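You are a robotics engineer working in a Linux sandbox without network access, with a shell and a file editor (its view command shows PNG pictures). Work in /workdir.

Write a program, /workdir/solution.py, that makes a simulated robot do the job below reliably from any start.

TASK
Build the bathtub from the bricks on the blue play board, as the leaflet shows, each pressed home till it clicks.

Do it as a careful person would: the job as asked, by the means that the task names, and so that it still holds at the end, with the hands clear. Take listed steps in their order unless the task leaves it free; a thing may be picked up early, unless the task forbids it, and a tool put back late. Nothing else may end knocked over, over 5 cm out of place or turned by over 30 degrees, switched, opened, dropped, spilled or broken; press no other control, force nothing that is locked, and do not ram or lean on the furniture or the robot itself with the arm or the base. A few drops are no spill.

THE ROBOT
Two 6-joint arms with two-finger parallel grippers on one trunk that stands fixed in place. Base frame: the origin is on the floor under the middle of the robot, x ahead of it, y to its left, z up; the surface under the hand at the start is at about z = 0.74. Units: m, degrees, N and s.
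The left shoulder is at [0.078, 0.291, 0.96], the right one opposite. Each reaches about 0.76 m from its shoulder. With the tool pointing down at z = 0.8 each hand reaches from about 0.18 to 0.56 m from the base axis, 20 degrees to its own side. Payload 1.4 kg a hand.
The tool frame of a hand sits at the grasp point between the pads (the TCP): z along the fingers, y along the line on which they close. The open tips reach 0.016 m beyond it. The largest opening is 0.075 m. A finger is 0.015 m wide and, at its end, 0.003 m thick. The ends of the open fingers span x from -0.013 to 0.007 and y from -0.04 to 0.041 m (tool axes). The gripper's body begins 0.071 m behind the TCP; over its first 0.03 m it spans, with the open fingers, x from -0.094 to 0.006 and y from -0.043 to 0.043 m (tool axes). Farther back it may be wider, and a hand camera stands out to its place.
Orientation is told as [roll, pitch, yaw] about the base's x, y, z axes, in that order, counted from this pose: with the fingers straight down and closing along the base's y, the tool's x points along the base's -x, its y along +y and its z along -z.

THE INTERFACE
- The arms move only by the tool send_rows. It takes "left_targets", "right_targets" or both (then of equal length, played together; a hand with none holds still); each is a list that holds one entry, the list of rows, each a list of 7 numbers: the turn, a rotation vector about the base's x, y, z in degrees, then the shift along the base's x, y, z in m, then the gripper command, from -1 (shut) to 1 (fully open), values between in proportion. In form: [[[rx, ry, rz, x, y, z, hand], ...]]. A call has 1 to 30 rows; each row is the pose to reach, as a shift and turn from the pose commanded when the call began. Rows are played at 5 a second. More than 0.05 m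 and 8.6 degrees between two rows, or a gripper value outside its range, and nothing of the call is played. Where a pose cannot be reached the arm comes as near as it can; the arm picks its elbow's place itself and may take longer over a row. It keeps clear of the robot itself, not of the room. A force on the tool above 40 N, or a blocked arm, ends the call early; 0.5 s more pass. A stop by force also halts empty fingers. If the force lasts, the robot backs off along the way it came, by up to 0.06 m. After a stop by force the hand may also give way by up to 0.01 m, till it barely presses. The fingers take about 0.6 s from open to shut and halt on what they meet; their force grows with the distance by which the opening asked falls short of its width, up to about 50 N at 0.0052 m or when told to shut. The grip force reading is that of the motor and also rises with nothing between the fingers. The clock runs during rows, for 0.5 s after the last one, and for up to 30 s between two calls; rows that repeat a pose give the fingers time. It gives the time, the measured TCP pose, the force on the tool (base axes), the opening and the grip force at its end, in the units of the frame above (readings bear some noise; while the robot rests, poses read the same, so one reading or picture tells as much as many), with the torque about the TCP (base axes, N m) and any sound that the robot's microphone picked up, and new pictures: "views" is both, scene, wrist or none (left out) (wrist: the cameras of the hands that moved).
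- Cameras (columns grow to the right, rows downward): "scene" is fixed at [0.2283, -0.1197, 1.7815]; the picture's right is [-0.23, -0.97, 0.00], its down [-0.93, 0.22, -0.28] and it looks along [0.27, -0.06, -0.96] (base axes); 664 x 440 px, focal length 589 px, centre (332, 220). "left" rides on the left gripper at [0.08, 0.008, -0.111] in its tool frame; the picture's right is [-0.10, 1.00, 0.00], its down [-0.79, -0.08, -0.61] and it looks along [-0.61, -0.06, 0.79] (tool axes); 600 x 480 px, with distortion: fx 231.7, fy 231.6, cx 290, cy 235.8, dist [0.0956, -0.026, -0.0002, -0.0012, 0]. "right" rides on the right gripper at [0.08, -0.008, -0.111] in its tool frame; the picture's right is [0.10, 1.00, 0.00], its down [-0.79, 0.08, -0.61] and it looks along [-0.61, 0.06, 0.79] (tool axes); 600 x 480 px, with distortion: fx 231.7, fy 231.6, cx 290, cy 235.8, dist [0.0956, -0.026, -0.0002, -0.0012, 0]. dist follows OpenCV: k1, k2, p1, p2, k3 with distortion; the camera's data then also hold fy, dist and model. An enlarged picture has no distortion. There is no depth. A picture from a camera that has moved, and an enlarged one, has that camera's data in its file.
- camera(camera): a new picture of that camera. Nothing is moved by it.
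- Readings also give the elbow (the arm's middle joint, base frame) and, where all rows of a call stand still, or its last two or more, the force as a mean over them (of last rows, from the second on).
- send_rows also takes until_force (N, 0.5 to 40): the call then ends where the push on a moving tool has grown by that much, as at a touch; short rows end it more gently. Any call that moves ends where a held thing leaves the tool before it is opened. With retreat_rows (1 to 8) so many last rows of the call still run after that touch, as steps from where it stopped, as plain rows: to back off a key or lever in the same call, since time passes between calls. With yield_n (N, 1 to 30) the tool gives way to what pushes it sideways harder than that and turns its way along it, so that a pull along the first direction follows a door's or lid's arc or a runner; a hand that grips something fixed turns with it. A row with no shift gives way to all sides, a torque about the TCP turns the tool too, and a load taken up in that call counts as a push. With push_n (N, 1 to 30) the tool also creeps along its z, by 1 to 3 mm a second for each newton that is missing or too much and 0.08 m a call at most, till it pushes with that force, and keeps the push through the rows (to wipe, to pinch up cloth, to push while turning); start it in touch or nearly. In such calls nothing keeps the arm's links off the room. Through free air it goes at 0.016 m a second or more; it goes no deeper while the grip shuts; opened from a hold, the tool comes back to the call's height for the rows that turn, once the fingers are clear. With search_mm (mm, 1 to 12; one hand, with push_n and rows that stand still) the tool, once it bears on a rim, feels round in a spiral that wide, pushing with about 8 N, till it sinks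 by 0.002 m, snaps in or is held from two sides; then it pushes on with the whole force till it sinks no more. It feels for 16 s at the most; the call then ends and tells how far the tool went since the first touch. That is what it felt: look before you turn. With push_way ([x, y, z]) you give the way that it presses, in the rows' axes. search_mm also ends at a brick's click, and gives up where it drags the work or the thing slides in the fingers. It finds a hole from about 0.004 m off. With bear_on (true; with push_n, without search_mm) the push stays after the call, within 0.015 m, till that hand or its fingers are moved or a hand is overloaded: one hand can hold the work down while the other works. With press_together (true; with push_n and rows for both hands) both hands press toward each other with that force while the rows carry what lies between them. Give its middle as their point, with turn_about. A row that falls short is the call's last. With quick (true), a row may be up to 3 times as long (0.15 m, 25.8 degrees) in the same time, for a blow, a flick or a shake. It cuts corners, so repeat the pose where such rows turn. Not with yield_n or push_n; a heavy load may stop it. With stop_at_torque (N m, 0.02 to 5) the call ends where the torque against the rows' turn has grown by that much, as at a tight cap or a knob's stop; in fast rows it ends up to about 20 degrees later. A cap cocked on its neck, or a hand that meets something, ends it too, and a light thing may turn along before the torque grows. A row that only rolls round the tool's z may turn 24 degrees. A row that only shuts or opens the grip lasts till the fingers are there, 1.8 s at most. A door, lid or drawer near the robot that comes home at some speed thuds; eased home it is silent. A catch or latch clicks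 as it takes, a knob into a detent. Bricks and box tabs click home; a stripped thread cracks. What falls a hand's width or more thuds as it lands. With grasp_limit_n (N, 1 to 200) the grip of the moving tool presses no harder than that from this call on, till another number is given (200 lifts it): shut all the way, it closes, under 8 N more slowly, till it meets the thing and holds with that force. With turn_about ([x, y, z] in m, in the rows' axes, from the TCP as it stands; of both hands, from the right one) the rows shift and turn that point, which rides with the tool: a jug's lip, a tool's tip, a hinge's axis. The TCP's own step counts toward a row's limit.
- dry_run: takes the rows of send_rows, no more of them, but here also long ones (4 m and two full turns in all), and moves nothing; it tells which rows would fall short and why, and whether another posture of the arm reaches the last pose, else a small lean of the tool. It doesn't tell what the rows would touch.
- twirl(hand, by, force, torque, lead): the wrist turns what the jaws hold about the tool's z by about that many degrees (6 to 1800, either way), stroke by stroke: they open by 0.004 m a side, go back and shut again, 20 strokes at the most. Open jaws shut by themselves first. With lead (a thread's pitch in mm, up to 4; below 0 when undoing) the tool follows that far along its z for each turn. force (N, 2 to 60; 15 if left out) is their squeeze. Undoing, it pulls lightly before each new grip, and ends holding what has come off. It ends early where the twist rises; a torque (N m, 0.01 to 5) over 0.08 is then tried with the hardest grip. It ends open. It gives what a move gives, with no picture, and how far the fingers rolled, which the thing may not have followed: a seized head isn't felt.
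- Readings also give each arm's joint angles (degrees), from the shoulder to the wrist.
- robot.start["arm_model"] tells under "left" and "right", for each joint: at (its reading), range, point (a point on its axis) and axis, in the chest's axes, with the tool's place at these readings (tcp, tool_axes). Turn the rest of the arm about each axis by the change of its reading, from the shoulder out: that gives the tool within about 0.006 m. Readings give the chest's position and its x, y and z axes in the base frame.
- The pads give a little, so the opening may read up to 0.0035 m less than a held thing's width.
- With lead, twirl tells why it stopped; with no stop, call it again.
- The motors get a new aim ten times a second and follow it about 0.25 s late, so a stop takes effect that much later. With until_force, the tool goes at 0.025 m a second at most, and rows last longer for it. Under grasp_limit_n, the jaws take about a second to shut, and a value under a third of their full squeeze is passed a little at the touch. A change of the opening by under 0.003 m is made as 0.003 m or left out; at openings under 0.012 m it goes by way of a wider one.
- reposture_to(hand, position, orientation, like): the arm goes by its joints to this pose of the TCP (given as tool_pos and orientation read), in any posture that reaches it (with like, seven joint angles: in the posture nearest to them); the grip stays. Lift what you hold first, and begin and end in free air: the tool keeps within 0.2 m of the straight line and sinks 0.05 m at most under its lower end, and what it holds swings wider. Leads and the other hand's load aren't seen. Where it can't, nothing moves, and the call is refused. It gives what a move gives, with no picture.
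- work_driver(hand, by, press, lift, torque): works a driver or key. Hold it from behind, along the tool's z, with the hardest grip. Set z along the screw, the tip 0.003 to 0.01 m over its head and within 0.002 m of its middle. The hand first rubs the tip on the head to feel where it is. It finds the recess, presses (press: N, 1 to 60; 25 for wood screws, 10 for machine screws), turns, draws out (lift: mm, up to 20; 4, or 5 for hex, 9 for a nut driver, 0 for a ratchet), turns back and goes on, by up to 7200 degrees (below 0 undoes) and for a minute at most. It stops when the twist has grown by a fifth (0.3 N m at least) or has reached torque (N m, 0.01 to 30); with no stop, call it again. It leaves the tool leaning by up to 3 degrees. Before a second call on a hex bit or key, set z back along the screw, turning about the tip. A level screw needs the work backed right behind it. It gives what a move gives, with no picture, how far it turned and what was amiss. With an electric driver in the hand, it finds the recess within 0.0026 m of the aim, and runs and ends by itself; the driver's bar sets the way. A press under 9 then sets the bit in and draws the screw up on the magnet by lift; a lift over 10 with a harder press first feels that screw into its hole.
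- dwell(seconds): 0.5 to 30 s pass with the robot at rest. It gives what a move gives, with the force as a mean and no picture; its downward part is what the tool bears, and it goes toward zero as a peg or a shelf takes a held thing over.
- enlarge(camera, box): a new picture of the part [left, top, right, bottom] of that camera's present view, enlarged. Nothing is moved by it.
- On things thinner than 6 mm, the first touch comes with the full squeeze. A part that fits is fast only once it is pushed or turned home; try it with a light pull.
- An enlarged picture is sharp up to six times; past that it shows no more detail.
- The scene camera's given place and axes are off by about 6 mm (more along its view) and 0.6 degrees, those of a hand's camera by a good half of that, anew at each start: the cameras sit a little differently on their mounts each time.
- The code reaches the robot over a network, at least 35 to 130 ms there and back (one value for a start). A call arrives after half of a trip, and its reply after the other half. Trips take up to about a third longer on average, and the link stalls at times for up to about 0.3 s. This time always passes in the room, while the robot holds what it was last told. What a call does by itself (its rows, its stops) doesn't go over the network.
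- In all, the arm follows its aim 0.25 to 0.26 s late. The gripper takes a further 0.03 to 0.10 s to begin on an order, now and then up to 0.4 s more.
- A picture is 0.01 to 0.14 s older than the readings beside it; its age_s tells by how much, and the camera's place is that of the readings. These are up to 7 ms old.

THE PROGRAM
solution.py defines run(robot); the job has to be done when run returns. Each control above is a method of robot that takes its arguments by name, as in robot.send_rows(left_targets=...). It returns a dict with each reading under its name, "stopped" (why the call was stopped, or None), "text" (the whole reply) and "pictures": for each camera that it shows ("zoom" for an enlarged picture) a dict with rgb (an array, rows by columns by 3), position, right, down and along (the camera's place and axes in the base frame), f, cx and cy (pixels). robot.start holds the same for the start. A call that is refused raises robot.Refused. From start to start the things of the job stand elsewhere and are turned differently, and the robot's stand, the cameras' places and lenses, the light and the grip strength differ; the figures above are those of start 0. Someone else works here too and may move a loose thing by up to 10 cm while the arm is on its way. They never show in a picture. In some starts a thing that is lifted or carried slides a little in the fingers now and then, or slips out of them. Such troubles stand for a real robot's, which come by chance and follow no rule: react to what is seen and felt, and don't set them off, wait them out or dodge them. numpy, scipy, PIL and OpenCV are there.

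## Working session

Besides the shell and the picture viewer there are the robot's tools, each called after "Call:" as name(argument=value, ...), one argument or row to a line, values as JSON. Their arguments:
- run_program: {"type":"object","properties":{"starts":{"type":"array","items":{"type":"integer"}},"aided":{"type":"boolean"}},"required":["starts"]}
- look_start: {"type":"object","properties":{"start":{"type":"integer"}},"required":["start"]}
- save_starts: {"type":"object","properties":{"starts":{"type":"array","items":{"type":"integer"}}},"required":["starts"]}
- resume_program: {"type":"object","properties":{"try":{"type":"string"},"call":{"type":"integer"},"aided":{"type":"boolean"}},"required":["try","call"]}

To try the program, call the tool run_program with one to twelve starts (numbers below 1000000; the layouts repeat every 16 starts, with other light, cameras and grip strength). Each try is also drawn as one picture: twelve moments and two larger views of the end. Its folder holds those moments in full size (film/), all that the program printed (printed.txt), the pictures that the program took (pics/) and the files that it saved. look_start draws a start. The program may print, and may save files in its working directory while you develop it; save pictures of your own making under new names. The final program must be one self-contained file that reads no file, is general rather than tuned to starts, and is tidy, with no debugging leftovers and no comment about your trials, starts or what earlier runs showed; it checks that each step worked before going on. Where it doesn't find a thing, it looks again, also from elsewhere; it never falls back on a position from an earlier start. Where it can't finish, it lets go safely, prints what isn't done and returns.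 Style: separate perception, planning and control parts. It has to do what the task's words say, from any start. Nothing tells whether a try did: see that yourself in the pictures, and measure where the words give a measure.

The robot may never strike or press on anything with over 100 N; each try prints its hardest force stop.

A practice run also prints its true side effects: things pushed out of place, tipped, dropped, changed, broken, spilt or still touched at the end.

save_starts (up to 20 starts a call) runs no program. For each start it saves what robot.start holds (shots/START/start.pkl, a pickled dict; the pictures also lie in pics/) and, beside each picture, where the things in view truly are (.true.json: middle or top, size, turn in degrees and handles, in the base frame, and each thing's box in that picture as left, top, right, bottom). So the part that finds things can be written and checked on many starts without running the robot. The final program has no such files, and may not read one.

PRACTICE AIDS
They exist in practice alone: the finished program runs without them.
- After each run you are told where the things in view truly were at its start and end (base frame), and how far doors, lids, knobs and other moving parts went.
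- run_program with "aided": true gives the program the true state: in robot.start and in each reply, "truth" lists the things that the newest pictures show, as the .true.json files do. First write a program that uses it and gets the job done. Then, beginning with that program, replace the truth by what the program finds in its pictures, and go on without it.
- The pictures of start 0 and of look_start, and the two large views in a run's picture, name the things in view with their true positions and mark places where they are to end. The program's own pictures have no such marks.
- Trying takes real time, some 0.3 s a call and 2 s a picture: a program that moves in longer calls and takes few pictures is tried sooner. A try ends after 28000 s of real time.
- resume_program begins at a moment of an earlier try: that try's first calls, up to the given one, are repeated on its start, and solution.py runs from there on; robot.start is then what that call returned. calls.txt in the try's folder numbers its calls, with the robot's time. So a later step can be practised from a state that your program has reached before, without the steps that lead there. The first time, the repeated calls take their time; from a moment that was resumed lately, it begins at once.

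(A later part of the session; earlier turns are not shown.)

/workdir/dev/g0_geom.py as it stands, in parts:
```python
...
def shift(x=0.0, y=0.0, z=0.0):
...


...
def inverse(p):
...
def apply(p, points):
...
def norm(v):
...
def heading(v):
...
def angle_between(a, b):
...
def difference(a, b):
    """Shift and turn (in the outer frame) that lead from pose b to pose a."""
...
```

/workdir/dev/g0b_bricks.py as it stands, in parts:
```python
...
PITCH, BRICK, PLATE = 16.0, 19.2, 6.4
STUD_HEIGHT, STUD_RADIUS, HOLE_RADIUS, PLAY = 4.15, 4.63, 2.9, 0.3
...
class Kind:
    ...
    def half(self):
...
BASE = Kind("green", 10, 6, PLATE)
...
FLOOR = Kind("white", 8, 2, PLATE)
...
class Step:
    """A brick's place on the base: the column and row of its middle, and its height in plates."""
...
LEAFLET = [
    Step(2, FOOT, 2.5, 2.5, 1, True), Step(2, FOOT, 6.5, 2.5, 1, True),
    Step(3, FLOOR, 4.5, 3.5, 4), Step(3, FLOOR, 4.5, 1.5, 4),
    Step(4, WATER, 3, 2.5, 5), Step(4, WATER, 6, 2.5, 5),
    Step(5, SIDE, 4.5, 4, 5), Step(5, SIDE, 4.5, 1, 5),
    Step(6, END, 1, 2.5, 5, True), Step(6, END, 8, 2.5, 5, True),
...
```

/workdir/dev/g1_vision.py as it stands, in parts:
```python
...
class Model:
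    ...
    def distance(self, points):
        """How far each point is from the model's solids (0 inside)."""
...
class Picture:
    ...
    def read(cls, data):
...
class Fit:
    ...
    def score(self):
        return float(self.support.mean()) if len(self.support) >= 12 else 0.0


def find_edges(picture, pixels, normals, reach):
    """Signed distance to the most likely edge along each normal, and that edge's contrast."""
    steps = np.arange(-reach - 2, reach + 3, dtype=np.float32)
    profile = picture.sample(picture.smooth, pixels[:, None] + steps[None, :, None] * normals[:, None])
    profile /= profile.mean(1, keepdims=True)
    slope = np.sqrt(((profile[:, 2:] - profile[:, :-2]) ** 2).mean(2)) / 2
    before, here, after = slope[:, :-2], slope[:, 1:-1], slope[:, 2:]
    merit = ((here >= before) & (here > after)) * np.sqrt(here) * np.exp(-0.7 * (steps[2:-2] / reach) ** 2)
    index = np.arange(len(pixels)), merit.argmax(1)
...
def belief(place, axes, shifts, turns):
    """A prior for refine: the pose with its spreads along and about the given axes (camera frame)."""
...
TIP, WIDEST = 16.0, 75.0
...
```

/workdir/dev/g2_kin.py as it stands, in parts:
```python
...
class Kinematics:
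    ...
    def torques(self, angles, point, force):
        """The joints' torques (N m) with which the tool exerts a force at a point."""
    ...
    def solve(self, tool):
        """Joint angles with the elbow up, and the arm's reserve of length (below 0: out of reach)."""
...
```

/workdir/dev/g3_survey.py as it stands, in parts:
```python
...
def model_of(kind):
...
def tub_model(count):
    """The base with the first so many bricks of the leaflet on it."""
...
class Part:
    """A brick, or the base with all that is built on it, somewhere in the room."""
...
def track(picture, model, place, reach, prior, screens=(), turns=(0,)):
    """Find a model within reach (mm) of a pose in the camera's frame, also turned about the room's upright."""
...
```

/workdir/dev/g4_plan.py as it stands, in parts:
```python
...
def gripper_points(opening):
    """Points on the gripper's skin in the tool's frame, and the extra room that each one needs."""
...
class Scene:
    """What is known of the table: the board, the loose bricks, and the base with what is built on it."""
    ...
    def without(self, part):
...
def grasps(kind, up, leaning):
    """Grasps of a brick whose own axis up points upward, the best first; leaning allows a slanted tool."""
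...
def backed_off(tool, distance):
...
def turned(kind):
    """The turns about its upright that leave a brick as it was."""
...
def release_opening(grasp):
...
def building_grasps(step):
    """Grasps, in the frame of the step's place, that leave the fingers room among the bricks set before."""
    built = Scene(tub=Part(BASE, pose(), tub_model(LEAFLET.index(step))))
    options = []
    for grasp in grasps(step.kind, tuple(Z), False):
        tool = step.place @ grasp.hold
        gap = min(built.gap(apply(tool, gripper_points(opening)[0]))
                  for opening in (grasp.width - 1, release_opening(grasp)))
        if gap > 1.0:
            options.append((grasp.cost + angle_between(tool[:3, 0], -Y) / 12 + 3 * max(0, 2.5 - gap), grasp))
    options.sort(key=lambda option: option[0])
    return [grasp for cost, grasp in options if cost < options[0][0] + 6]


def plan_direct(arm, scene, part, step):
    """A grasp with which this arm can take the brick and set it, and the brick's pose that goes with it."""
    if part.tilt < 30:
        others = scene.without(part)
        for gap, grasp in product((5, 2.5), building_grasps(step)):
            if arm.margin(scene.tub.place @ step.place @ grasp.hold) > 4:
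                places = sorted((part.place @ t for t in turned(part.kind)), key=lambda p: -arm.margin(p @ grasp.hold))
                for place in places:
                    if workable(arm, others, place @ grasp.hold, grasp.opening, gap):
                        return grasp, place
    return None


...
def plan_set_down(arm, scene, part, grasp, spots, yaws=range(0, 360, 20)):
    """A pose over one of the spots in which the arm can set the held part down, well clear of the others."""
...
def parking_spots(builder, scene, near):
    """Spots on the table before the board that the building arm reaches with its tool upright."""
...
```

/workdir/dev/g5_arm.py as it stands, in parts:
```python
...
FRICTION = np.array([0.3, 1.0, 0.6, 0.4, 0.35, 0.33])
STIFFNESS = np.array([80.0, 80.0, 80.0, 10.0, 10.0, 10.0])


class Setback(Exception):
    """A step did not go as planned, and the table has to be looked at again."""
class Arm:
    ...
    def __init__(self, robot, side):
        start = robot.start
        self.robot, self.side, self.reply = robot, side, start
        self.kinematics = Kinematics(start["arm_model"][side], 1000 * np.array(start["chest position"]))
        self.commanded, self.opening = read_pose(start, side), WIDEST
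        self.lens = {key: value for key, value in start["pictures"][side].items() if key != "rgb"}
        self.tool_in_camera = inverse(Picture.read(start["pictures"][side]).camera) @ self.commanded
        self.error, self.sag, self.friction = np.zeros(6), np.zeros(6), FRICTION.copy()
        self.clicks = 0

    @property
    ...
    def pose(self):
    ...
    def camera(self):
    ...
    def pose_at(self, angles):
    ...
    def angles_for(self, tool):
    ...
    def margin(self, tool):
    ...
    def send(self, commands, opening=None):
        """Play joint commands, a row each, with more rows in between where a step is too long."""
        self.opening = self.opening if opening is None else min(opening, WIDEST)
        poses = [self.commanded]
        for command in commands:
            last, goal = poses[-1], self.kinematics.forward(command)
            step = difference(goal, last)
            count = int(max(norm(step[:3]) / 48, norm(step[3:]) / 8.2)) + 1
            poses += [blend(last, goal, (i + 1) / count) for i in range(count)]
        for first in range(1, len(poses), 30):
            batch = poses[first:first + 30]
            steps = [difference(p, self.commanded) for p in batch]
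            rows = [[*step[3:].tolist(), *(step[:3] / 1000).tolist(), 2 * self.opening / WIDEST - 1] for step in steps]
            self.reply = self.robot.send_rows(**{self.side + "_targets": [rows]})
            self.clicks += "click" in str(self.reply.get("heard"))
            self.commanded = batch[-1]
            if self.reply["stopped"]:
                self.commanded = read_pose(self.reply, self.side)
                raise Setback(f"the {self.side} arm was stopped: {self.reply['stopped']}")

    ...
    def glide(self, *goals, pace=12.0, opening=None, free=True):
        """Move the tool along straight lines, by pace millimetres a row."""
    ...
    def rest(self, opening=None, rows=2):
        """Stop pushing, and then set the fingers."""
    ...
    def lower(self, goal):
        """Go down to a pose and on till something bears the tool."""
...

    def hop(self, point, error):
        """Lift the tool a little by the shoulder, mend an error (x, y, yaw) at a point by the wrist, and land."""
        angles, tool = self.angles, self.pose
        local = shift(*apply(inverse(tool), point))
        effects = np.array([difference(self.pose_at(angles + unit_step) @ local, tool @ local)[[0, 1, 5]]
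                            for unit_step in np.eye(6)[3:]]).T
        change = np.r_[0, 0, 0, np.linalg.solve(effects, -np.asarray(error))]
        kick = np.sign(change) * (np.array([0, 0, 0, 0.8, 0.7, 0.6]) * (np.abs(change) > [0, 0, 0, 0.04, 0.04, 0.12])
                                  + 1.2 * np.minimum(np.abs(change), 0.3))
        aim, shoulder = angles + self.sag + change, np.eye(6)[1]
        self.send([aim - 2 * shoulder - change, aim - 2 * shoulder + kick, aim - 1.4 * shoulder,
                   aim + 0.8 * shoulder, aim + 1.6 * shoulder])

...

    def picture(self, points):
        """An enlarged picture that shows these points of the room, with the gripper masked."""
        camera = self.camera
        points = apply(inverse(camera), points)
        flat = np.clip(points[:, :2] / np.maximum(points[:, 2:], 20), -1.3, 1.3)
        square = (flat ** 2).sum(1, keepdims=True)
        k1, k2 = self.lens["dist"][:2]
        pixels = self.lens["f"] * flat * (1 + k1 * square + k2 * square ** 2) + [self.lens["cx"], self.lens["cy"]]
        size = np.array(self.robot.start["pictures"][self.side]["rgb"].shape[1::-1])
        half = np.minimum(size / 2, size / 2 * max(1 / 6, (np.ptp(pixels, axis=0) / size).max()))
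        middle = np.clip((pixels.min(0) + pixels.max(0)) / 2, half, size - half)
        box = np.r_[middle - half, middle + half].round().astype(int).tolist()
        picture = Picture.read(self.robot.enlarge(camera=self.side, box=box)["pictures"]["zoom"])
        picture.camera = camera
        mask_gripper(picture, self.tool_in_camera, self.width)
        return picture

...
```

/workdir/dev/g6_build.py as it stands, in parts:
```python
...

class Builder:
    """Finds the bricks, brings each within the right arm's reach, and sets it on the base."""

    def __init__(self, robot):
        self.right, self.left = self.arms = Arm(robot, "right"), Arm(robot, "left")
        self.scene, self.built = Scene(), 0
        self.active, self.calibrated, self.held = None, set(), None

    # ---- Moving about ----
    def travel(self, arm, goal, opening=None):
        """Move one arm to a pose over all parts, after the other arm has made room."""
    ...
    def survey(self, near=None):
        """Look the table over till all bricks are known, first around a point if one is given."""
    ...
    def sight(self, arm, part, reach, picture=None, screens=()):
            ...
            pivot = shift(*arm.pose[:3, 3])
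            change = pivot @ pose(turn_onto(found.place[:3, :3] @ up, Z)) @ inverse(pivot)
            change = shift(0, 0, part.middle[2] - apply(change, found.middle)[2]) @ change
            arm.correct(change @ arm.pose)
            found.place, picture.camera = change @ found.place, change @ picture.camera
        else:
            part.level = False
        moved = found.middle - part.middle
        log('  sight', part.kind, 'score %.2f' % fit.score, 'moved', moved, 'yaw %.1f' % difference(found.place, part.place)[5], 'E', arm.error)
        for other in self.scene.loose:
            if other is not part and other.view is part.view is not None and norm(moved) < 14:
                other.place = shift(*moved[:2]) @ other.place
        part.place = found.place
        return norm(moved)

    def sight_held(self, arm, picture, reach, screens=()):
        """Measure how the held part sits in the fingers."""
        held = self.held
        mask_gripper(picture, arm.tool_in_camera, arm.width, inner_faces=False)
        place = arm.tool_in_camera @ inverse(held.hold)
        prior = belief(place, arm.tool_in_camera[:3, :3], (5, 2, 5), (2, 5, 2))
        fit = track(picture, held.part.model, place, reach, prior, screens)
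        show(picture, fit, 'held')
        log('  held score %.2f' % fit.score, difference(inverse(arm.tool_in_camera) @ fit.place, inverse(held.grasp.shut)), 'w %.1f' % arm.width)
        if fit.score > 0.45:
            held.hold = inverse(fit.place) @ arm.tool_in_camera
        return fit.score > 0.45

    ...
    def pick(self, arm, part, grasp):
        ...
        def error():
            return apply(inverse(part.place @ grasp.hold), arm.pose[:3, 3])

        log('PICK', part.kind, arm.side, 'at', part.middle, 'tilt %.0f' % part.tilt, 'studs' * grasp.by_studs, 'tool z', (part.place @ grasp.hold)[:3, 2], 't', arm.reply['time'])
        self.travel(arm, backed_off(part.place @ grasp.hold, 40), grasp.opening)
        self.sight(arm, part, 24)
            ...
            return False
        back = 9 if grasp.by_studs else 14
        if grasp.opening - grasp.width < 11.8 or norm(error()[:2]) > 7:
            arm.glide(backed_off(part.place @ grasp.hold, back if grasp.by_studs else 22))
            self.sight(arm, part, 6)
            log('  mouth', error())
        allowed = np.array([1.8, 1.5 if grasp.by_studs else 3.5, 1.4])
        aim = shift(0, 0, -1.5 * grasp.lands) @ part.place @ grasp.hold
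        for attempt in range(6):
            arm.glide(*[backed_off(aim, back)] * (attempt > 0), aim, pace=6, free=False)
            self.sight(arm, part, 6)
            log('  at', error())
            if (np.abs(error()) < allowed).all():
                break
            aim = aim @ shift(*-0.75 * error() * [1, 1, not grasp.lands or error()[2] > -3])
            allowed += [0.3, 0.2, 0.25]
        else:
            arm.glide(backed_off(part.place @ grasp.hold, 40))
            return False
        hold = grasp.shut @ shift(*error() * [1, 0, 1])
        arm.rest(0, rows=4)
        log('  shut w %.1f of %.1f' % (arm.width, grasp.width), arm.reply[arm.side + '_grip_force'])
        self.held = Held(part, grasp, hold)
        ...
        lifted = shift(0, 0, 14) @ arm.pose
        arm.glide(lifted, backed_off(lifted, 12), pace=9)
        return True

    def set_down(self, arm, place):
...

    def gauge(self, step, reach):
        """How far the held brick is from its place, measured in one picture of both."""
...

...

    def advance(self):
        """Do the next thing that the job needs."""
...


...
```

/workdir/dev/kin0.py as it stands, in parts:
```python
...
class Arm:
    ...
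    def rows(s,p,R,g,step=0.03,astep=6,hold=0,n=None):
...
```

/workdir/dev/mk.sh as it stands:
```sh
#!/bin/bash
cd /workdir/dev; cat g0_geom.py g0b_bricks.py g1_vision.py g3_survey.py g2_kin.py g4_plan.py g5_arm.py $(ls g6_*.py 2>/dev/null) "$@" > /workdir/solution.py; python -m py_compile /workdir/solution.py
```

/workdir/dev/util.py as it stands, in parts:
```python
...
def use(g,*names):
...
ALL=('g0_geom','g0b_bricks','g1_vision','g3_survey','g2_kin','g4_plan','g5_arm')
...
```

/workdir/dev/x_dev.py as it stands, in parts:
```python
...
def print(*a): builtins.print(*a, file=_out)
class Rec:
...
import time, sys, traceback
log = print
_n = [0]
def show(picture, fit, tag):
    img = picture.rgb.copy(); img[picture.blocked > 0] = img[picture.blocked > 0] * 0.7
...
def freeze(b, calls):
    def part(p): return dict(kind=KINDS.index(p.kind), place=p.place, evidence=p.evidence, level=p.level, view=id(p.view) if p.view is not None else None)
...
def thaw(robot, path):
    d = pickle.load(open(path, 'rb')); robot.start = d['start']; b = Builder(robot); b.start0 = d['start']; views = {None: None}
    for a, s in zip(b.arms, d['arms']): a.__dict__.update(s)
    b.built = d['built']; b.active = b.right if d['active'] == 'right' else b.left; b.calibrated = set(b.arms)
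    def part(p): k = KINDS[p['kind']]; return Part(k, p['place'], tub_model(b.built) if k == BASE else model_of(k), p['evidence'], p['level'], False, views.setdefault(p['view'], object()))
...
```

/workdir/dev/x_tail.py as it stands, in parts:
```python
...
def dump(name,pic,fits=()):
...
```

```bash
cd /workdir/dev; python - <<'EOF'
s=open('g5_arm.py').read()
a=s.index("    def hop(self"); b=s.index("    def picture(self")
s=s[:a]+'''    def trim(self, point, error, again, landing):
        """Mend a small error (x, y, z, yaw) at a point by kicks that overcome the joints' friction.

        With landing, the tool hops: the shoulder lifts it a little and sets it down again.
        With again, the error is what the last trim left, and the kicks are tuned by it."""
        angles, tool = self.angles, self.pose
        local = shift(*apply(inverse(tool), point))
        effects = np.array([difference(self.pose_at(angles + step) @ local, tool @ local)[[0, 1, 2, 5]]
                            for step in np.eye(6)[TRIMMING]]).T
        change = np.zeros(6)
        change[TRIMMING] = np.linalg.solve(effects, -np.asarray(error))
        if again:
            self._tune(change, landing)
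        drop, change[1] = change[1], change[1] * (not landing)
        way = np.sign(change) * (np.abs(change) > 0.05)
        self.trimmed = change * np.abs(way)
        neutral = angles + self.sag
        kick = neutral + way * (self.slack[(way > 0) * 1, range(6)] + np.minimum(np.abs(change), 0.6)) + self.trimmed
        hold, shoulder = neutral + self.trimmed, np.eye(6)[1]
        if landing:
            up, down = -(self.friction[1] + self.lift) * shoulder, (self.friction[1] + max(drop, 0)) * shoulder
            self.send([neutral + up, kick + up, kick + up, hold + down, hold + down + 0.6 * shoulder])
        else:
            self.send([kick, kick, hold])

    def _tune(self, left, landing):
        way = np.sign(self.trimmed)
        if landing and np.abs(left - self.trimmed)[3:5].max() < 0.035:
            self.lift = min(self.lift + 0.2, 2.5)
            return
        self.lift -= 0.03 * landing
        for joint in np.flatnonzero(way):
            index = int(way[joint] > 0), joint
            self.slack[index] = np.clip(self.slack[index] + np.clip(0.6 * way[joint] * left[joint], -0.15, 0.15),
                                        0, 2.5 * FRICTION[joint])

    def press(self, point, forces):
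        """Press straight down through a point with one force after the other, till something clicks."""
        angles, clicks, level = self.angles, self.clicks, 0.0
        bend = np.degrees(self.kinematics.torques(angles, point, -Z) / STIFFNESS)
        for force in forces:
            goal = force * self.give
            ramp = np.linspace(level, goal, int((goal - level) / 11) + 2)[1:]
            self.send([angles + self.sag + share * bend for share in (*ramp, goal)])
            felt, level = norm(self.reply[self.side + "_ft_force"]), goal
            log('press', force, self.reply[self.side + '_ft_force'], 'dq', self.angles - angles, 'give %.2f' % self.give, self.reply.get('heard'))
            if self.clicks > clicks:
                break
            self.give = np.clip(self.give * (force / felt) ** 0.7, 0.8, 1.35)
        self.send([angles + self.sag + share * level * bend for share in (0.5, 0.05)])

'''+s[b:]
s=s.replace("STIFFNESS = np.array([80.0, 80.0, 80.0, 10.0, 10.0, 10.0])\n","STIFFNESS = np.array([80.0, 80.0, 80.0, 10.0, 10.0, 10.0])\nTRIMMING = [1, 3, 4, 5]\n")
s=s.replace("        self.clicks = 0\n","        self.slack, self.trimmed, self.lift = np.array([0.8 * FRICTION] * 2), np.zeros(6), 1.0\n        self.slack[:, 1] = 1.2, 0.7\n        self.give, self.clicks = 1.12, 0\n")
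s=s.replace('self.clicks += "click" in str(self.reply.get("heard"))','self.clicks += str(self.reply.get("heard")).count("click")')
open('g5_arm.py','w').write(s)

s=open('g1_vision.py').read()
s=s.replace('''        return float(self.support.mean()) if len(self.support) >= 12 else 0.0
''','''        return float(self.support.mean()) if len(self.support) >= 12 else 0.0

    @property
    def weakest(self):
        """The score of the worst row or column of studs; it is low if the fit is a whole stud off."""
        scores = [self.score]
        for along in self.rows[:, :2].T if self.score else ():
            bands = ((along - along.min()) / PITCH).astype(int)
            scores += [self.support[bands == band].mean() for band in set(bands) if (bands == band).sum() >= 16]
        return min(scores)
''')
open('g1_vision.py','w').write(s)

s=open('g4_plan.py').read()
s=s.replace('''def plan_direct(arm, scene, part, step):''','''@cache
def walls(step):
    """The bricks right beside a step's place, as (direction in the base's frame, height over the place)."""
    model, built = model_of(step.kind), tub_model(LEAFLET.index(step))
    rim = apply(step.place, model.edges[model.edges[:, 2] == 0, :3])
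    found = []
    for direction in (X, -X, Y, -Y):
        heights = [height for height in (PLATE, 2 * PLATE, BRICK)
                   if built.distance(rim + 2 * direction + (height - 1) * Z).min() == 0]
        found += [(direction, max(heights))] if heights else []
    return found


@cache
def footings(step):
    """The studs that a step's brick goes onto (in the frame of its place), one array for each brick below."""
    found = []
    for kind, place in tub_model(LEAFLET.index(step)).members:
        studs = apply(inverse(step.place) @ place, kind.studs + kind.height * Z)
        studs = studs[(np.abs(studs) < [*step.kind.half[:2], 1]).all(1)]
        found += [studs] if len(studs) else []
    return found


def finger_room(step, hold, grasp):
    """How near the fingers come to the bricks set before, when they hold a brick like this."""
    built = Scene(tub=Part(BASE, pose(), tub_model(LEAFLET.index(step))))
    return min(built.gap(apply(step.place @ hold, gripper_points(opening)[0]))
               for opening in (grasp.width - 1, release_opening(grasp)))


def plan_direct(arm, scene, part, step):''')
s=s.replace('''    built = Scene(tub=Part(BASE, pose(), tub_model(LEAFLET.index(step))))
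    options = []
    for grasp in grasps(step.kind, tuple(Z), False):
        tool = step.place @ grasp.hold
        gap = min(built.gap(apply(tool, gripper_points(opening)[0]))
                  for opening in (grasp.width - 1, release_opening(grasp)))
''','''    options = []
    for grasp in grasps(step.kind, tuple(Z), False):
        tool, gap = step.place @ grasp.hold, finger_room(step, grasp.hold, grasp)
''')
s=s.replace('''            if arm.margin(scene.tub.place @ step.place @ grasp.hold) > 4:
                places = sorted((part.place @ t for t in turned(part.kind)), key=lambda p: -arm.margin(p @ grasp.hold))
                for place in places:
''','''            if arm.margin(scene.tub.place @ step.place @ grasp.hold) > 2:
                places = [part.place @ t for t in turned(part.kind)]
                for place in sorted(places, key=lambda p: abs(arm.angles_for(p @ grasp.hold)[5])):
''')
open('g4_plan.py','w').write(s)

s=open('g0b_bricks.py').read()
s=s.replace("Step(3, FLOOR, 4.5, 3.5, 4), Step(3, FLOOR, 4.5, 1.5, 4)","Step(3, FLOOR, 4.5, 1.5, 4), Step(3, FLOOR, 4.5, 3.5, 4)")
open('g0b_bricks.py','w').write(s)

s=open('g6_build.py').read()
s=s.replace("'score %.2f' % fit.score, 'moved'","'score %.2f/%.2f' % (fit.score, fit.weakest), 'moved'").replace("log('  held score %.2f' % fit.score,","log('  held score %.2f/%.2f' % (fit.score, fit.weakest),")
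a=s.index("        allowed = np.array([1.8"); b=s.index("        hold = grasp.shut @ shift(*error()")
s=s[:a]+'''        allowed = np.array([1.8, 1.5 if grasp.by_studs else 3.5, 1.4])
        arm.glide(shift(0, 0, -2.5 * grasp.lands) @ part.place @ grasp.hold, pace=6, free=not grasp.lands)
        for attempt in range(8):
            self.sight(arm, part, 6)
            log('  at', error())
            if (np.abs(error()) < allowed).all():
                break
            miss = difference(arm.pose, part.place @ grasp.hold)
            arm.trim(arm.pose[:3, 3], [*miss[:3], 0], attempt > 0, grasp.lands)
            allowed += [0.2, 0.15, 0.2]
        else:
            arm.glide(backed_off(part.place @ grasp.hold, 40))
            return False
'''+s[b:]
s=s.replace("        back = 9 if grasp.by_studs else 14\n","").replace("back if grasp.by_studs else 22","9 if grasp.by_studs else 22")
s=s.replace("arm.rest(0, rows=4)","arm.rest(0, rows=3)")
s=s.replace("""        arm.glide(lifted, backed_off(lifted, 12), pace=9)
""","""        arm.glide(lifted, backed_off(lifted, 12), pace=13)
""")
a=s.index("    def gauge(self"); b=s.index("    def advance(self")
s=s[:a]+'''    def gauge(self, step, reach, brick=None):
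        """Where the held brick, or one that lies on the tub, is from its place, seen in one picture of both."""
        arm, tub = self.right, self.scene.tub
        place = arm.pose @ inverse(self.held.hold) if brick is None else brick.place
        span = np.maximum(step.kind.half[:2] + 6, 42) + reach
        around = np.array(list(product((-span[0], span[0]), (-span[1], span[1]), (0, 20))))
        model = model_of(step.kind)
        picture = arm.picture(np.vstack([apply(tub.place @ step.place, around), apply(place, model.corners)]))
        in_tub = inverse(tub.place) @ place
        self.sight(arm, tub, reach, picture, [(model, inverse(picture.camera) @ place)])
        back = inverse(picture.camera)
        if brick is None:
            if not self.sight_held(arm, picture, min(reach, 8), [(tub.model, back @ tub.place)]):
                raise Setback(f"the {step.kind} does not sit in the fingers as it should")
            place = arm.pose @ inverse(self.held.hold)
        else:
            guess = back @ tub.place @ in_tub
            fit = track(picture, model, guess, reach, belief(guess, back[:3, :3], (3, 3, 3), (2, 2, 2)),
                        [(tub.model, back @ tub.place)])
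            show(picture, fit, 'seated')
            if fit.score < 0.45:
                raise Setback(f"the {step.kind} is not on its place")
            place = brick.place = picture.camera @ fit.place
        reading = Reading(step, tub.place @ step.place, place, picture.camera[:3, 3])
        log(' gauge', reading.error, 'h %.2f lean %.2f' % (reading.centred_height, reading.lean), 't', arm.reply['time'], 'rt %.0f' % (time.time() - T0))
        return reading

    def over_seat(self, step, height, shy=0.0):
        """The tool's pose with the held brick over its place, shy of the bricks beside it."""
        away = -shy * sum((direction for direction, _ in walls(step)), np.zeros(3))
        return self.scene.tub.place @ shift(*away + height * Z) @ step.place @ self.held.hold

    def set_brick(self, step):
        """Bring the held brick onto its studs and press it home."""
        arm, held = self.right, self.held
        log('SET', step.kind)
        self.travel(arm, self.over_seat(step, max(self.scene.tub.model.high[2] - step.place[2, 3], 0) + 12, 2))
        self.gauge(step, 20)
        if finger_room(step, held.hold, held.grasp) < 0.3 or angle_between(held.hold[:3, 2], -Z) > 7:
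            raise Setback(f"the {step.kind} has slid in the fingers")
        wall = max([STUD_HEIGHT] + [height for _, height in walls(step)])
        clicks = arm.clicks
        for _ in range(4):
            for height in sorted({wall + 6, STUD_HEIGHT + 6} if wall > 10 else {wall + 5}, reverse=True):
                arm.glide(self.over_seat(step, height, 2 if wall > 10 else 0.6), free=height > wall)
                self.gauge(step, 5)
            reading = self.engage(step)
            if reading is not None:
                brick = self.release(step, reading)
                return self.confirm(step, brick, clicks, reading)
        raise Setback(f"the {step.kind} would not go onto its studs")

    def engage(self, step):
        """Hop the held brick about till the studs enter it, and press; the last reading, or None to begin anew."""
        arm = self.right
        levels = np.array([STUD_HEIGHT, *(height + extra for _, height in walls(step) for extra in (0, STUD_HEIGHT))])
        bias, doubt, level, hopped = 0.4, 1.2, np.inf, False
        arm.glide(self.over_seat(step, -1, 0.3), pace=5, free=False)
        for _ in range(14):
            reading = self.gauge(step, 4)
            if reading.may_be_engaged(bias, doubt):
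                arm.press(reading.middle_of(np.vstack(footings(step))), PRESSING)
                reading, hopped = self.gauge(step, 4), False
                if reading.may_be_engaged(bias, doubt, 3.5):
                    return reading
            height = reading.error[2] - reading.lean - bias
            last, level = level, levels[np.abs(levels - height).argmin()]
            if abs(height - level) < 1.5:
                bias, doubt = bias + height - level, 0.4
            else:
                level = height
            if norm(reading.error[:2]) > 4.5 or norm(reading.error[3:5]) > 2:
                return None
            if STUD_HEIGHT + 1.5 < level < last - 1.5 and (last < np.inf or level not in levels):
                arm.glide(self.over_seat(step, -1), pace=5, free=False)
                hopped = False
            else:
                log('   hop', reading.miss(level), 'level %.1f bias %.2f lift %.2f' % (level, bias, arm.lift), arm.slack[:, 3:].ravel())
                arm.trim(reading.place[:3, 3], reading.miss(level), hopped and level == last, True)
                hopped = True
        return None

    def release(self, step, reading):
        arm, held = self.right, self.held
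        arm.rest(release_opening(held.grasp), rows=3)
        self.scene.loose.remove(held.part)
        held.part.place, self.held = reading.place, None
        arm.glide(shift(0, 0, 26) @ arm.pose, pace=9)
        return held.part

    def confirm(self, step, brick, clicks, reading):
        """Make sure that a brick on its studs is home, pressing with the fingertips over each footing if need be."""
        arm, tub = self.right, self.scene.tub
        for studs in footings(step) * 3:
            if reading.is_home(arm.clicks > clicks):
                break
            top = reading.middle_of(studs) + (step.kind.height + STUD_HEIGHT + TIP) * Z
            arm.glide(pose(arm.pose[:3, :3], top + 14 * Z), opening=0)
            offset = -tub.place[:3, 3]
            self.gauge(step, 6, brick)
            top += offset + tub.place[:3, 3]
            arm.lower(pose(arm.pose[:3, :3], top))
            log(' tips', arm.pose[:3, 3] - top)
            arm.press(apply(arm.pose, TIP * Z), PRESSING)
            arm.glide(shift(0, 0, 22) @ arm.pose, pace=9)
            reading = self.gauge(step, 6, brick)
        if not reading.is_home(arm.clicks > clicks):
            raise Setback(f"the {step.kind} would not go home")
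        self.built += 1
        tub.model = tub_model(self.built)
        log('DONE', self.built, 'clicks', arm.clicks - clicks, 't', arm.reply['time'], 'call', arm.robot.calls, 'rt %.0f' % (time.time() - T0))

    def recover(self):
        """After a setback: empty the hand, and look again around the place where it happened."""
        arm, held = self.active, self.held
        near = arm.pose[:3, 3]
        if held is not None and arm.width < held.grasp.width - 5:
            self.scene.loose, self.held = self.scene.without(held.part).loose, None
        elif held is not None:
            arm.glide(shift(0, 0, 25) @ arm.pose)
            place = plan_set_down(arm, self.scene, held.part, held.grasp, parking_spots(self.right, self.scene, near))
            self.set_down(arm, place)
            near = place[:3, 3]
        self.survey(near)

'''+s[b:]
s=s.replace('''class Builder:''','''PRESSING = (26, 35)


class Builder:''')
open('g6_build.py','w').write(s)

s=open('g3_survey.py').read()
s+='''

class Reading:
    """Where a brick is seen from its place. Its distance from the camera is less sure than its direction."""

    def __init__(self, step, seat, place, eye):
        self.step, self.place, self.error = step, place, difference(place, seat)
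        self.error[5] *= step.kind.symmetry > 1
        sight = apply(place, step.kind.height * Z) - eye
        self.slope = sight[:2] / -sight[2]
        studs = np.vstack(footings(step)) @ seat[:3, :3].T
        self.seat, self.lean = seat, float(-np.cross(np.radians(self.error[3:]), studs)[:, 2].min())
        self.twist = float(np.radians(abs(self.error[5])) * np.linalg.norm(studs, axis=1).max())

    def middle_of(self, studs):
        return apply(self.seat, studs.mean(0))

    def aside(self, height):
        """How far the brick is to the side of its place, if it truly is this high over it."""
        return self.error[:2] + (self.error[2] - height) * self.slope

    def miss(self, level):
        """The error (x, y, z, yaw) of a brick that rests on this level."""
        return np.r_[self.aside(level + self.lean), 0, self.error[5] * (self.twist > 0.12)]

    @property
    def centred_height(self):
        """How high the brick is over its place, if the studs centre it."""
        return float(self.error[2] + self.error[:2] @ self.slope / (self.slope @ self.slope))

    def may_be_engaged(self, bias, doubt, highest=3.95):
        """Whether the studs may be inside the brick; its height reads too high by bias, give or take doubt."""
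        low, high = self.error[2] - bias - doubt, min(self.error[2] - bias + doubt, highest + self.lean / 2)
        return low < high and self.twist < 0.45 and norm(self.aside(np.clip(self.centred_height, low, high))) < 0.33

    def is_home(self, clicked):
        return self.centred_height + self.lean < (1.5 if clicked else 0.6)
'''
open('g3_survey.py','w').write(s)
s=open('x_dev.py').read()
s=s.replace("log = print\n","log = print\nT0 = time.time()\n").replace("a.__dict__.update(s)","a.__dict__.update(s)")
open('x_dev.py','w').write(s)
EOF
cat > /tmp/e.py <<'EOF'
def run(robot):
    robot=Rec(robot); b=Builder(robot); b.start0=robot.start; fails=0
    try:
        b.survey(); trouble=False
        while b.built<18 and time.time()-T0<CAP and fails<8:
            try:
                if trouble: b.recover(); trouble=False
                if b.scene.tub is not None: freeze(b,robot.calls)
                log('== call',robot.calls,'cpu %.0f rt %.0f'%(time.process_time(),time.time()-T0)); b.advance()
            except Setback as s: log('SETBACK',s,'call',robot.calls); trouble=True; fails+=1
    except Exception: log('CRASH',traceback.format_exc()[-900:])
    pickle.dump(robot.log,open('log.pkl','wb'))
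CAP=1500
EOF
./mk.sh x_dev.py /tmp/e.py; cat > /tmp/w.py <<'EOF'
import sys; sys.path.insert(0,'/workdir/dev')
from util import *
use(globals(),*ALL)
for s in LEAFLET:
    g=building_grasps(s)
    print(s.kind,[(d[:2].tolist(),round(h,1)) for d,h in walls(s)],[len(f) for f in footings(s)],[(round(heading((s.place@x.hold)[:3,0])),x.hold[:3,3].round(1).tolist(),round(x.width),round(finger_room(s,x.hold,x),1)) for x in g[:3]])
EOF
python /tmp/w.py
```

```text
yellow 2x4 brick [] [8] [(-90, [-3.1, 0.0, 25.0], 31, np.float64(4.8)), (-90, [-2.2, 0.0, 29.0], 31, np.float64(8.8)), (-90, [1.1, -0.0, 25.0], 31, np.float64(4.8))]
yellow 2x4 brick [] [8] [(-90, [-3.1, 0.0, 25.0], 31, np.float64(4.8)), (-90, [-2.2, 0.0, 29.0], 31, np.float64(8.8)), (-90, [1.1, -0.0, 25.0], 31, np.float64(4.8))]
white 2x8 plate [] [4, 4] [(0, [2.2, -0.0, 16.0], 31, np.float64(7.9)), (180, [-2.2, 0.0, 16.0], 31, np.float64(7.9)), (0, [-2.0, 0.0, 16.0], 31, np.float64(4.9))]
white 2x8 plate [([-0.0, -1.0], 6.4)] [4, 4] [(-90, [-0.0, -1.7, 22.4], 57, np.float64(2.2)), (-90, [-0.0, -1.7, 22.4], 25, np.float64(3.3)), (-90, [16.0, -1.7, 22.4], 57, np.float64(2.2))]
blue 2x3 plate [] [3, 3] [(-90, [-0.0, -1.7, 22.4], 9, np.float64(2.2))]
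blue 2x3 plate [([-1.0, -0.0], 6.4)] [3, 3] [(-90, [-0.0, -1.7, 22.4], 9, np.float64(2.2))]
white 1x6 brick [([-0.0, -1.0], 6.4)] [6] [(180, [-2.2, 0.0, 29.0], 15, np.float64(2.5)), (0, [2.2, -0.0, 29.0], 15, np.float64(2.5)), (-90, [-0.0, -1.7, 35.2], 57, np.float64(9.7))]
white 1x6 brick [([0.0, 1.0], 6.4)] [6] [(180, [-2.2, 0.0, 29.0], 15, np.float64(2.5)), (0, [2.2, -0.0, 29.0], 15, np.float64(2.5)), (-90, [-0.0, -1.7, 35.2], 57, np.float64(10.5))]
white 1x4 brick [([1.0, 0.0], 19.2)] [2, 2] [(-90, [-2.2, 0.0, 29.0], 15, np.float64(2.5)), (-90, [-6.4, 0.0, 29.0], 15, np.float64(2.5)), (-90, [2.0, -0.0, 29.0], 15, np.float64(1.3))]
white 1x4 brick [([-1.0, -0.0], 19.2)] [2, 2] [(-90, [-2.2, 0.0, 29.0], 15, np.float64(2.5)), (-90, [-6.4, 0.0, 29.0], 15, np.float64(2.5)), (-90, [2.0, -0.0, 29.0], 15, np.float64(1.3))]
pink 2x2 round brick [([0.0, 1.0], 12.8), ([-0.0, -1.0], 12.8)] [4] [(-90, [-0.0, -3.1, 25.0], 31, np.float64(4.9)), (-90, [-0.0, -2.2, 29.0], 31, np.float64(7.9)), (-90, [0.0, 1.1, 25.0], 31, np.float64(3.0))]
brown 1x4 plate [] [1, 1] [(-90, [-2.2, 0.0, 16.0], 15, np.float64(7.9)), (-90, [2.0, -0.0, 16.0], 15, np.float64(4.9)), (-90, [-6.4, 0.0, 16.0], 15, np.float64(3.7))]
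purple 1x2 brick [] [2] [(-90, [-3.1, 0.0, 25.0], 15, np.float64(5.5)), (-90, [-2.2, 0.0, 29.0], 15, np.float64(9.2)), (-90, [1.1, -0.0, 25.0], 15, np.float64(5.5))]
grey 1x2 brick [] [2] [(-90, [-3.1, 0.0, 25.0], 15, np.float64(5.5)), (-90, [-2.2, 0.0, 29.0], 15, np.float64(9.2)), (-90, [1.1, -0.0, 25.0], 15, np.float64(5.5))]
blue 1x1 round brick [([-0.0, -1.0], 19.2)] [1] [(-90, [0.0, 1.1, 25.0], 15, np.float64(3.2)), (-90, [0.0, 2.0, 29.0], 15, np.float64(4.1))]
red 1x1 round brick [([0.0, 1.0], 19.2)] [1] [(-90, [-0.0, -6.4, 29.0], 15, np.float64(1.7))]
grey 1x2 brick [] [2] [(-90, [-3.1, 0.0, 25.0], 15, np.float64(5.5)), (-90, [-2.2, 0.0, 29.0], 15, np.float64(9.2)), (-90, [1.1, -0.0, 25.0], 15, np.float64(5.5))]
grey 2x2 brick [] [2] [(-90, [-0.0, -3.1, 25.0], 31, np.float64(5.5)), (-90, [-0.0, -2.2, 29.0], 31, np.float64(9.2)), (-90, [0.0, 1.1, 25.0], 31, np.float64(5.5))]
```

Call:
run_program(
  starts=[1,3,5,6,13,14],
)

```text
start 1: the program ran to its end; ended at 265 s after 190 calls; force stops 0; side effects: none; picture: runs/028_start1/film.png
truly, at the start (base frame, m): green base plate middle [0.5, -0.173, 0.753], turned -1.0 degrees; yellow two-by-four brick middle [0.639, 0.148, 0.759], turned -91.0 degrees; yellow two-by-four brick middle [0.464, 0.15, 0.759], turned -89.0 degrees; white two-by-eight building plate middle [0.446, -0.429, 0.753], turned -169.0 degrees; white two-by-eight building plate middle [0.523, 0.024, 0.753], turned 91.0 degrees; blue two-by-three building plate middle [0.643, -0.526, 0.753], turned -147.0 degrees; blue two-by-three building plate middle [0.479, -0.532, 0.753], turned 3.0 degrees; white one-by-six brick middle [0.642, -0.351, 0.759], turned 47.0 degrees; white one-by-six brick middle [0.611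, 0.005, 0.759], turned -19.0 degrees; white one-by-four brick middle [0.42, -0.602, 0.748], turned -97.0 degrees; white one-by-four brick middle [0.438, 0.077, 0.758], turned -35.0 degrees; pink round brick middle [0.628, -0.093, 0.759], turned -64.0 degrees; brown one-by-four building plate middle [0.516, 0.148, 0.753], turned 88.0 degrees; purple one-by-two brick middle [0.54, -0.35, 0.759], turned -11.0 degrees; grey one-by-two brick middle [0.532, -0.542, 0.759], turned 66.0 degrees; red round brick middle [0.588, 0.06, 0.759], turned -96.0 degrees
truly, at the end (base frame, m): green base plate middle [0.494, -0.168, 0.753], turned -93.0 degrees; yellow two-by-four brick middle [0.493, -0.199, 0.766], turned 177.0 degrees; yellow two-by-four brick middle [0.496, -0.136, 0.766], turned 177.0 degrees; white two-by-eight building plate middle [0.478, -0.167, 0.778], turned -93.0 degrees; white two-by-eight building plate middle [0.379, -0.09, 0.745], turned -124.0 degrees; blue two-by-three building plate middle [0.643, -0.526, 0.753], turned -147.0 degrees; blue two-by-three building plate middle [0.479, -0.532, 0.753], turned 3.0 degrees; white one-by-six brick middle [0.642, -0.351, 0.759], turned 47.0 degrees; white one-by-six brick middle [0.611, 0.005, 0.759], turned -19.0 degrees; white one-by-four brick middle [0.42, -0.602, 0.748], turned -97.0 degrees; white one-by-four brick middle [0.438, 0.077, 0.758], turned -35.0 degrees; pink round brick middle [0.628, -0.093, 0.759], turned -64.0 degrees; brown one-by-four building plate middle [0.516, 0.148, 0.753], turned 88.0 degrees; purple one-by-two brick middle [0.54, -0.35, 0.759], turned -11.0 degrees; grey one-by-two brick middle [0.532, -0.542, 0.759], turned 66.0 degrees; red round brick middle [0.588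, 0.06, 0.759], turned -97.0 degrees

start 3: the program ran to its end; ended at 344 s after 241 calls; force stops 0; side effects: none; picture: runs/028_start3/film.png
truly, at the start (base frame, m): green base plate middle [0.446, -0.147, 0.753], turned -78.0 degrees; yellow two-by-four brick middle [0.625, 0.213, 0.759], turned 84.0 degrees; yellow two-by-four brick middle [0.494, 0.243, 0.759], turned -26.0 degrees; white two-by-eight building plate middle [0.432, -0.328, 0.752], turned -136.0 degrees; white two-by-eight building plate middle [0.473, 0.065, 0.753], turned 14.0 degrees; blue two-by-three building plate middle [0.588, -0.457, 0.753], turned -15.0 degrees; blue two-by-three building plate middle [0.592, -0.276, 0.753], turned -88.0 degrees; white one-by-six brick middle [0.52, -0.398, 0.759], turned 99.0 degrees; white one-by-six brick middle [0.564, 0.128, 0.759], turned -90.0 degrees; white one-by-four brick middle [0.64, -0.362, 0.759], turned -66.0 degrees; white one-by-four brick middle [0.448, 0.152, 0.759], turned -91.0 degrees; pink round brick middle [0.583, 0.017, 0.759], turned 128.0 degrees; brown one-by-four building plate middle [0.51, 0.169, 0.753], turned -127.0 degrees; purple one-by-two brick middle [0.458, -0.499, 0.759], turned -89.0 degrees; grey one-by-two brick middle [0.582, -0.346, 0.759], turned -143.0 degrees; red round brick middle [0.631, 0.09, 0.759], turned -105.0 degrees
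truly, at the end (base frame, m): green base plate middle [0.395, -0.082, 0.75], turned -123.0 degrees; yellow two-by-four brick middle [0.411, -0.055, 0.764], turned -33.0 degrees; yellow two-by-four brick middle [0.377, -0.109, 0.762], turned -33.0 degrees; white two-by-eight building plate middle [0.38, -0.073, 0.775], turned -123.0 degrees; white two-by-eight building plate middle [0.473, 0.065, 0.753], turned 14.0 degrees; blue two-by-three building plate middle [0.588, -0.457, 0.753], turned -15.0 degrees; blue two-by-three building plate middle [0.592, -0.276, 0.753], turned -88.0 degrees; white one-by-six brick middle [0.52, -0.398, 0.759], turned 99.0 degrees; white one-by-six brick middle [0.564, 0.128, 0.759], turned -90.0 degrees; white one-by-four brick middle [0.64, -0.362, 0.759], turned -66.0 degrees; white one-by-four brick middle [0.448, 0.152, 0.759], turned -91.0 degrees; pink round brick middle [0.583, 0.017, 0.759], turned 128.0 degrees; brown one-by-four building plate middle [0.51, 0.169, 0.753], turned -127.0 degrees; purple one-by-two brick middle [0.458, -0.499, 0.759], turned -89.0 degrees; grey one-by-two brick middle [0.582, -0.346, 0.759], turned -143.0 degrees; red round brick middle [0.631, 0.09, 0.759], turned -105.0 degrees

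start 5: the program ran to its end; ended at 302 s after 226 calls; force stops 0; side effects: none; picture: runs/028_start5/film.png
truly, at the start (base frame, m): green base plate middle [0.558, -0.147, 0.753], turned 84.0 degrees; yellow two-by-four brick middle [0.639, 0.248, 0.759], turned -91.0 degrees; yellow two-by-four brick middle [0.447, 0.233, 0.759], turned 44.0 degrees; white two-by-eight building plate middle [0.463, -0.308, 0.753], turned -88.0 degrees; white two-by-eight building plate middle [0.523, 0.124, 0.753], turned 91.0 degrees; blue two-by-three building plate middle [0.511, -0.48, 0.753], turned 43.0 degrees; blue two-by-three building plate middle [0.629, -0.474, 0.753], turned 150.0 degrees; white one-by-six brick middle [0.514, -0.353, 0.759], turned 90.0 degrees; white one-by-six brick middle [0.42, 0.128, 0.748], turned 95.0 degrees; white one-by-four brick middle [0.432, -0.456, 0.757], turned 163.0 degrees; white one-by-four brick middle [0.45, 0.04, 0.759], turned -166.0 degrees; pink round brick middle [0.605, 0.015, 0.759], turned -180.0 degrees; brown one-by-four building plate middle [0.547, 0.218, 0.753], turned 8.0 degrees; purple one-by-two brick middle [0.625, -0.368, 0.759], turned 132.0 degrees; grey one-by-two brick middle [0.599, -0.297, 0.759], turned -33.0 degrees; red round brick middle [0.603, 0.175, 0.759], turned -173.0 degrees
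truly, at the end (base frame, m): green base plate middle [0.492, -0.207, 0.753], turned -92.0 degrees; yellow two-by-four brick middle [0.491, -0.239, 0.766], turned 178.0 degrees; yellow two-by-four brick middle [0.493, -0.175, 0.766], turned -2.0 degrees; white two-by-eight building plate middle [0.476, -0.206, 0.778], turned -92.0 degrees; white two-by-eight building plate middle [0.508, -0.208, 0.778], turned 88.0 degrees; blue two-by-three building plate middle [0.385, -0.346, 0.745], turned -2.0 degrees; blue two-by-three building plate middle [0.629, -0.474, 0.753], turned 150.0 degrees; white one-by-six brick middle [0.514, -0.353, 0.759], turned 90.0 degrees; white one-by-six brick middle [0.42, 0.128, 0.748], turned 95.0 degrees; white one-by-four brick middle [0.432, -0.456, 0.757], turned 163.0 degrees; white one-by-four brick middle [0.45, 0.04, 0.759], turned -166.0 degrees; pink round brick middle [0.605, 0.015, 0.759], turned -180.0 degrees; brown one-by-four building plate middle [0.547, 0.218, 0.753], turned 8.0 degrees; purple one-by-two brick middle [0.625, -0.368, 0.759], turned 132.0 degrees; grey one-by-two brick middle [0.599, -0.297, 0.759], turned -34.0 degrees; red round brick middle [0.603, 0.175, 0.759], turned -173.0 degrees

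start 6: the program ran to its end; ended at 332 s after 244 calls; force stops 0; side effects: tub model is still touched; picture: runs/028_start6/film.png
truly, at the start (base frame, m): green base plate middle [0.446, -0.262, 0.753], turned -1.0 degrees; yellow two-by-four brick middle [0.639, 0.148, 0.759], turned -91.0 degrees; yellow two-by-four brick middle [0.435, 0.14, 0.757], turned 85.0 degrees; white two-by-eight building plate middle [0.447, -0.407, 0.753], turned -104.0 degrees; white two-by-eight building plate middle [0.523, 0.024, 0.753], turned 91.0 degrees; blue two-by-three building plate middle [0.632, -0.544, 0.753], turned 173.0 degrees; blue two-by-three building plate middle [0.464, -0.556, 0.753], turned -58.0 degrees; white one-by-six brick middle [0.514, -0.453, 0.759], turned 90.0 degrees; white one-by-six brick middle [0.573, 0.029, 0.759], turned -91.0 degrees; white one-by-four brick middle [0.588, -0.426, 0.759], turned -60.0 degrees; white one-by-four brick middle [0.437, -0.046, 0.758], turned 59.0 degrees; pink round brick middle [0.448, 0.022, 0.759], turned 114.0 degrees; brown one-by-four building plate middle [0.608, 0.042, 0.753], turned -91.0 degrees; purple one-by-two brick middle [0.553, -0.574, 0.759], turned -158.0 degrees; grey one-by-two brick middle [0.643, -0.366, 0.759], turned -105.0 degrees; red round brick middle [0.483, 0.101, 0.759], turned -179.0 degrees
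truly, at the end (base frame, m): green base plate middle [0.496, -0.248, 0.798], turned 92.0 degrees; yellow two-by-four brick middle [0.497, -0.28, 0.811], turned -178.0 degrees; yellow two-by-four brick middle [0.495, -0.216, 0.811], turned 2.0 degrees; white two-by-eight building plate middle [0.447, -0.407, 0.753], turned -104.0 degrees; white two-by-eight building plate middle [0.523, 0.024, 0.753], turned 91.0 degrees; blue two-by-three building plate middle [0.632, -0.544, 0.753], turned 173.0 degrees; blue two-by-three building plate middle [0.464, -0.556, 0.753], turned -58.0 degrees; white one-by-six brick middle [0.514, -0.453, 0.759], turned 90.0 degrees; white one-by-six brick middle [0.573, 0.029, 0.759], turned -91.0 degrees; white one-by-four brick middle [0.588, -0.426, 0.759], turned -60.0 degrees; white one-by-four brick middle [0.437, -0.046, 0.758], turned 59.0 degrees; pink round brick middle [0.478, 0.014, 0.759], turned 116.0 degrees; brown one-by-four building plate middle [0.608, 0.042, 0.753], turned -91.0 degrees; purple one-by-two brick middle [0.553, -0.574, 0.759], turned -158.0 degrees; grey one-by-two brick middle [0.643, -0.366, 0.759], turned -105.0 degrees; red round brick middle [0.483, 0.101, 0.759], turned -179.0 degrees

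start 13: the program ran to its end; ended at 285 s after 191 calls; force stops 0; side effects: none; picture: runs/028_start13/film.png
truly, at the start (base frame, m): green base plate middle [0.448, -0.236, 0.753], turned 38.0 degrees; yellow two-by-four brick middle [0.639, 0.098, 0.759], turned -91.0 degrees; yellow two-by-four brick middle [0.472, 0.082, 0.759], turned -94.0 degrees; white two-by-eight building plate middle [0.461, -0.424, 0.753], turned -90.0 degrees; white two-by-eight building plate middle [0.523, -0.026, 0.753], turned 91.0 degrees; blue two-by-three building plate middle [0.454, -0.58, 0.753], turned 34.0 degrees; blue two-by-three building plate middle [0.552, -0.384, 0.753], turned -90.0 degrees; white one-by-six brick middle [0.615, -0.422, 0.759], turned 74.0 degrees; white one-by-six brick middle [0.642, -0.041, 0.759], turned 111.0 degrees; white one-by-four brick middle [0.6, -0.571, 0.759], turned 12.0 degrees; white one-by-four brick middle [0.471, -0.047, 0.759], turned 59.0 degrees; pink round brick middle [0.643, -0.139, 0.759], turned 72.0 degrees; brown one-by-four building plate middle [0.516, 0.098, 0.753], turned 88.0 degrees; purple one-by-two brick middle [0.525, -0.466, 0.759], turned -68.0 degrees; grey one-by-two brick middle [0.447, -0.638, 0.759], turned 135.0 degrees; red round brick middle [0.507, -0.128, 0.759], turned -83.0 degrees
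truly, at the end (base frame, m): green base plate middle [0.476, -0.247, 0.753], turned -88.0 degrees; yellow two-by-four brick middle [0.494, -0.278, 0.766], turned -178.0 degrees; yellow two-by-four brick middle [0.491, -0.214, 0.766], turned 2.0 degrees; white two-by-eight building plate middle [0.476, -0.247, 0.778], turned 92.0 degrees; white two-by-eight building plate middle [0.389, -0.159, 0.745], turned -118.0 degrees; blue two-by-three building plate middle [0.454, -0.58, 0.753], turned 34.0 degrees; blue two-by-three building plate middle [0.552, -0.384, 0.753], turned -90.0 degrees; white one-by-six brick middle [0.615, -0.422, 0.759], turned 74.0 degrees; white one-by-six brick middle [0.642, -0.041, 0.759], turned 111.0 degrees; white one-by-four brick middle [0.6, -0.571, 0.759], turned 12.0 degrees; white one-by-four brick middle [0.471, -0.047, 0.759], turned 59.0 degrees; pink round brick middle [0.643, -0.139, 0.759], turned 72.0 degrees; brown one-by-four building plate middle [0.516, 0.098, 0.753], turned 88.0 degrees; purple one-by-two brick middle [0.525, -0.466, 0.759], turned -68.0 degrees; grey one-by-two brick middle [0.447, -0.638, 0.759], turned 135.0 degrees; red round brick middle [0.507, -0.128, 0.759], turned -83.0 degrees

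start 14: the program ran to its end; ended at 425 s after 268 calls; force stops 1, the hardest at 40 N; side effects: none; picture: runs/028_start14/film.png
truly, at the start (base frame, m): green base plate middle [0.472, -0.141, 0.753], turned 84.0 degrees; yellow two-by-four brick middle [0.62, 0.261, 0.759], turned -5.0 degrees; yellow two-by-four brick middle [0.464, 0.25, 0.759], turned -89.0 degrees; white two-by-eight building plate middle [0.463, -0.308, 0.753], turned -88.0 degrees; white two-by-eight building plate middle [0.523, 0.124, 0.753], turned 91.0 degrees; blue two-by-three building plate middle [0.469, -0.455, 0.753], turned -174.0 degrees; blue two-by-three building plate middle [0.581, -0.266, 0.753], turned 93.0 degrees; white one-by-six brick middle [0.514, -0.353, 0.759], turned 90.0 degrees; white one-by-six brick middle [0.573, 0.129, 0.759], turned -91.0 degrees; white one-by-four brick middle [0.616, -0.4, 0.759], turned -11.0 degrees; white one-by-four brick middle [0.433, 0.126, 0.757], turned -10.0 degrees; pink round brick middle [0.603, 0.003, 0.759], turned 110.0 degrees; brown one-by-four building plate middle [0.433, 0.048, 0.751], turned 166.0 degrees; purple one-by-two brick middle [0.643, -0.337, 0.759], turned 59.0 degrees; grey one-by-two brick middle [0.622, -0.451, 0.759], turned -74.0 degrees; red round brick middle [0.563, 0.255, 0.759], turned 53.0 degrees
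truly, at the end (base frame, m): green base plate middle [0.391, -0.157, 0.753], turned -70.0 degrees; yellow two-by-four brick middle [0.62, 0.261, 0.759], turned -5.0 degrees; yellow two-by-four brick middle [0.38, -0.127, 0.764], turned 20.0 degrees; white two-by-eight building plate middle [0.331, -0.227, 0.745], turned -160.0 degrees; white two-by-eight building plate middle [0.523, 0.124, 0.753], turned 91.0 degrees; blue two-by-three building plate middle [0.469, -0.455, 0.753], turned -174.0 degrees; blue two-by-three building plate middle [0.581, -0.266, 0.753], turned 93.0 degrees; white one-by-six brick middle [0.514, -0.353, 0.759], turned 90.0 degrees; white one-by-six brick middle [0.573, 0.129, 0.759], turned -91.0 degrees; white one-by-four brick middle [0.616, -0.4, 0.759], turned -11.0 degrees; white one-by-four brick middle [0.433, 0.126, 0.757], turned -10.0 degrees; pink round brick middle [0.603, 0.003, 0.759], turned 110.0 degrees; brown one-by-four building plate middle [0.433, 0.048, 0.751], turned 166.0 degrees; purple one-by-two brick middle [0.643, -0.337, 0.759], turned 59.0 degrees; grey one-by-two brick middle [0.622, -0.451, 0.759], turned -74.0 degrees; red round brick middle [0.563, 0.255, 0.759], turned 54.0 degrees
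```

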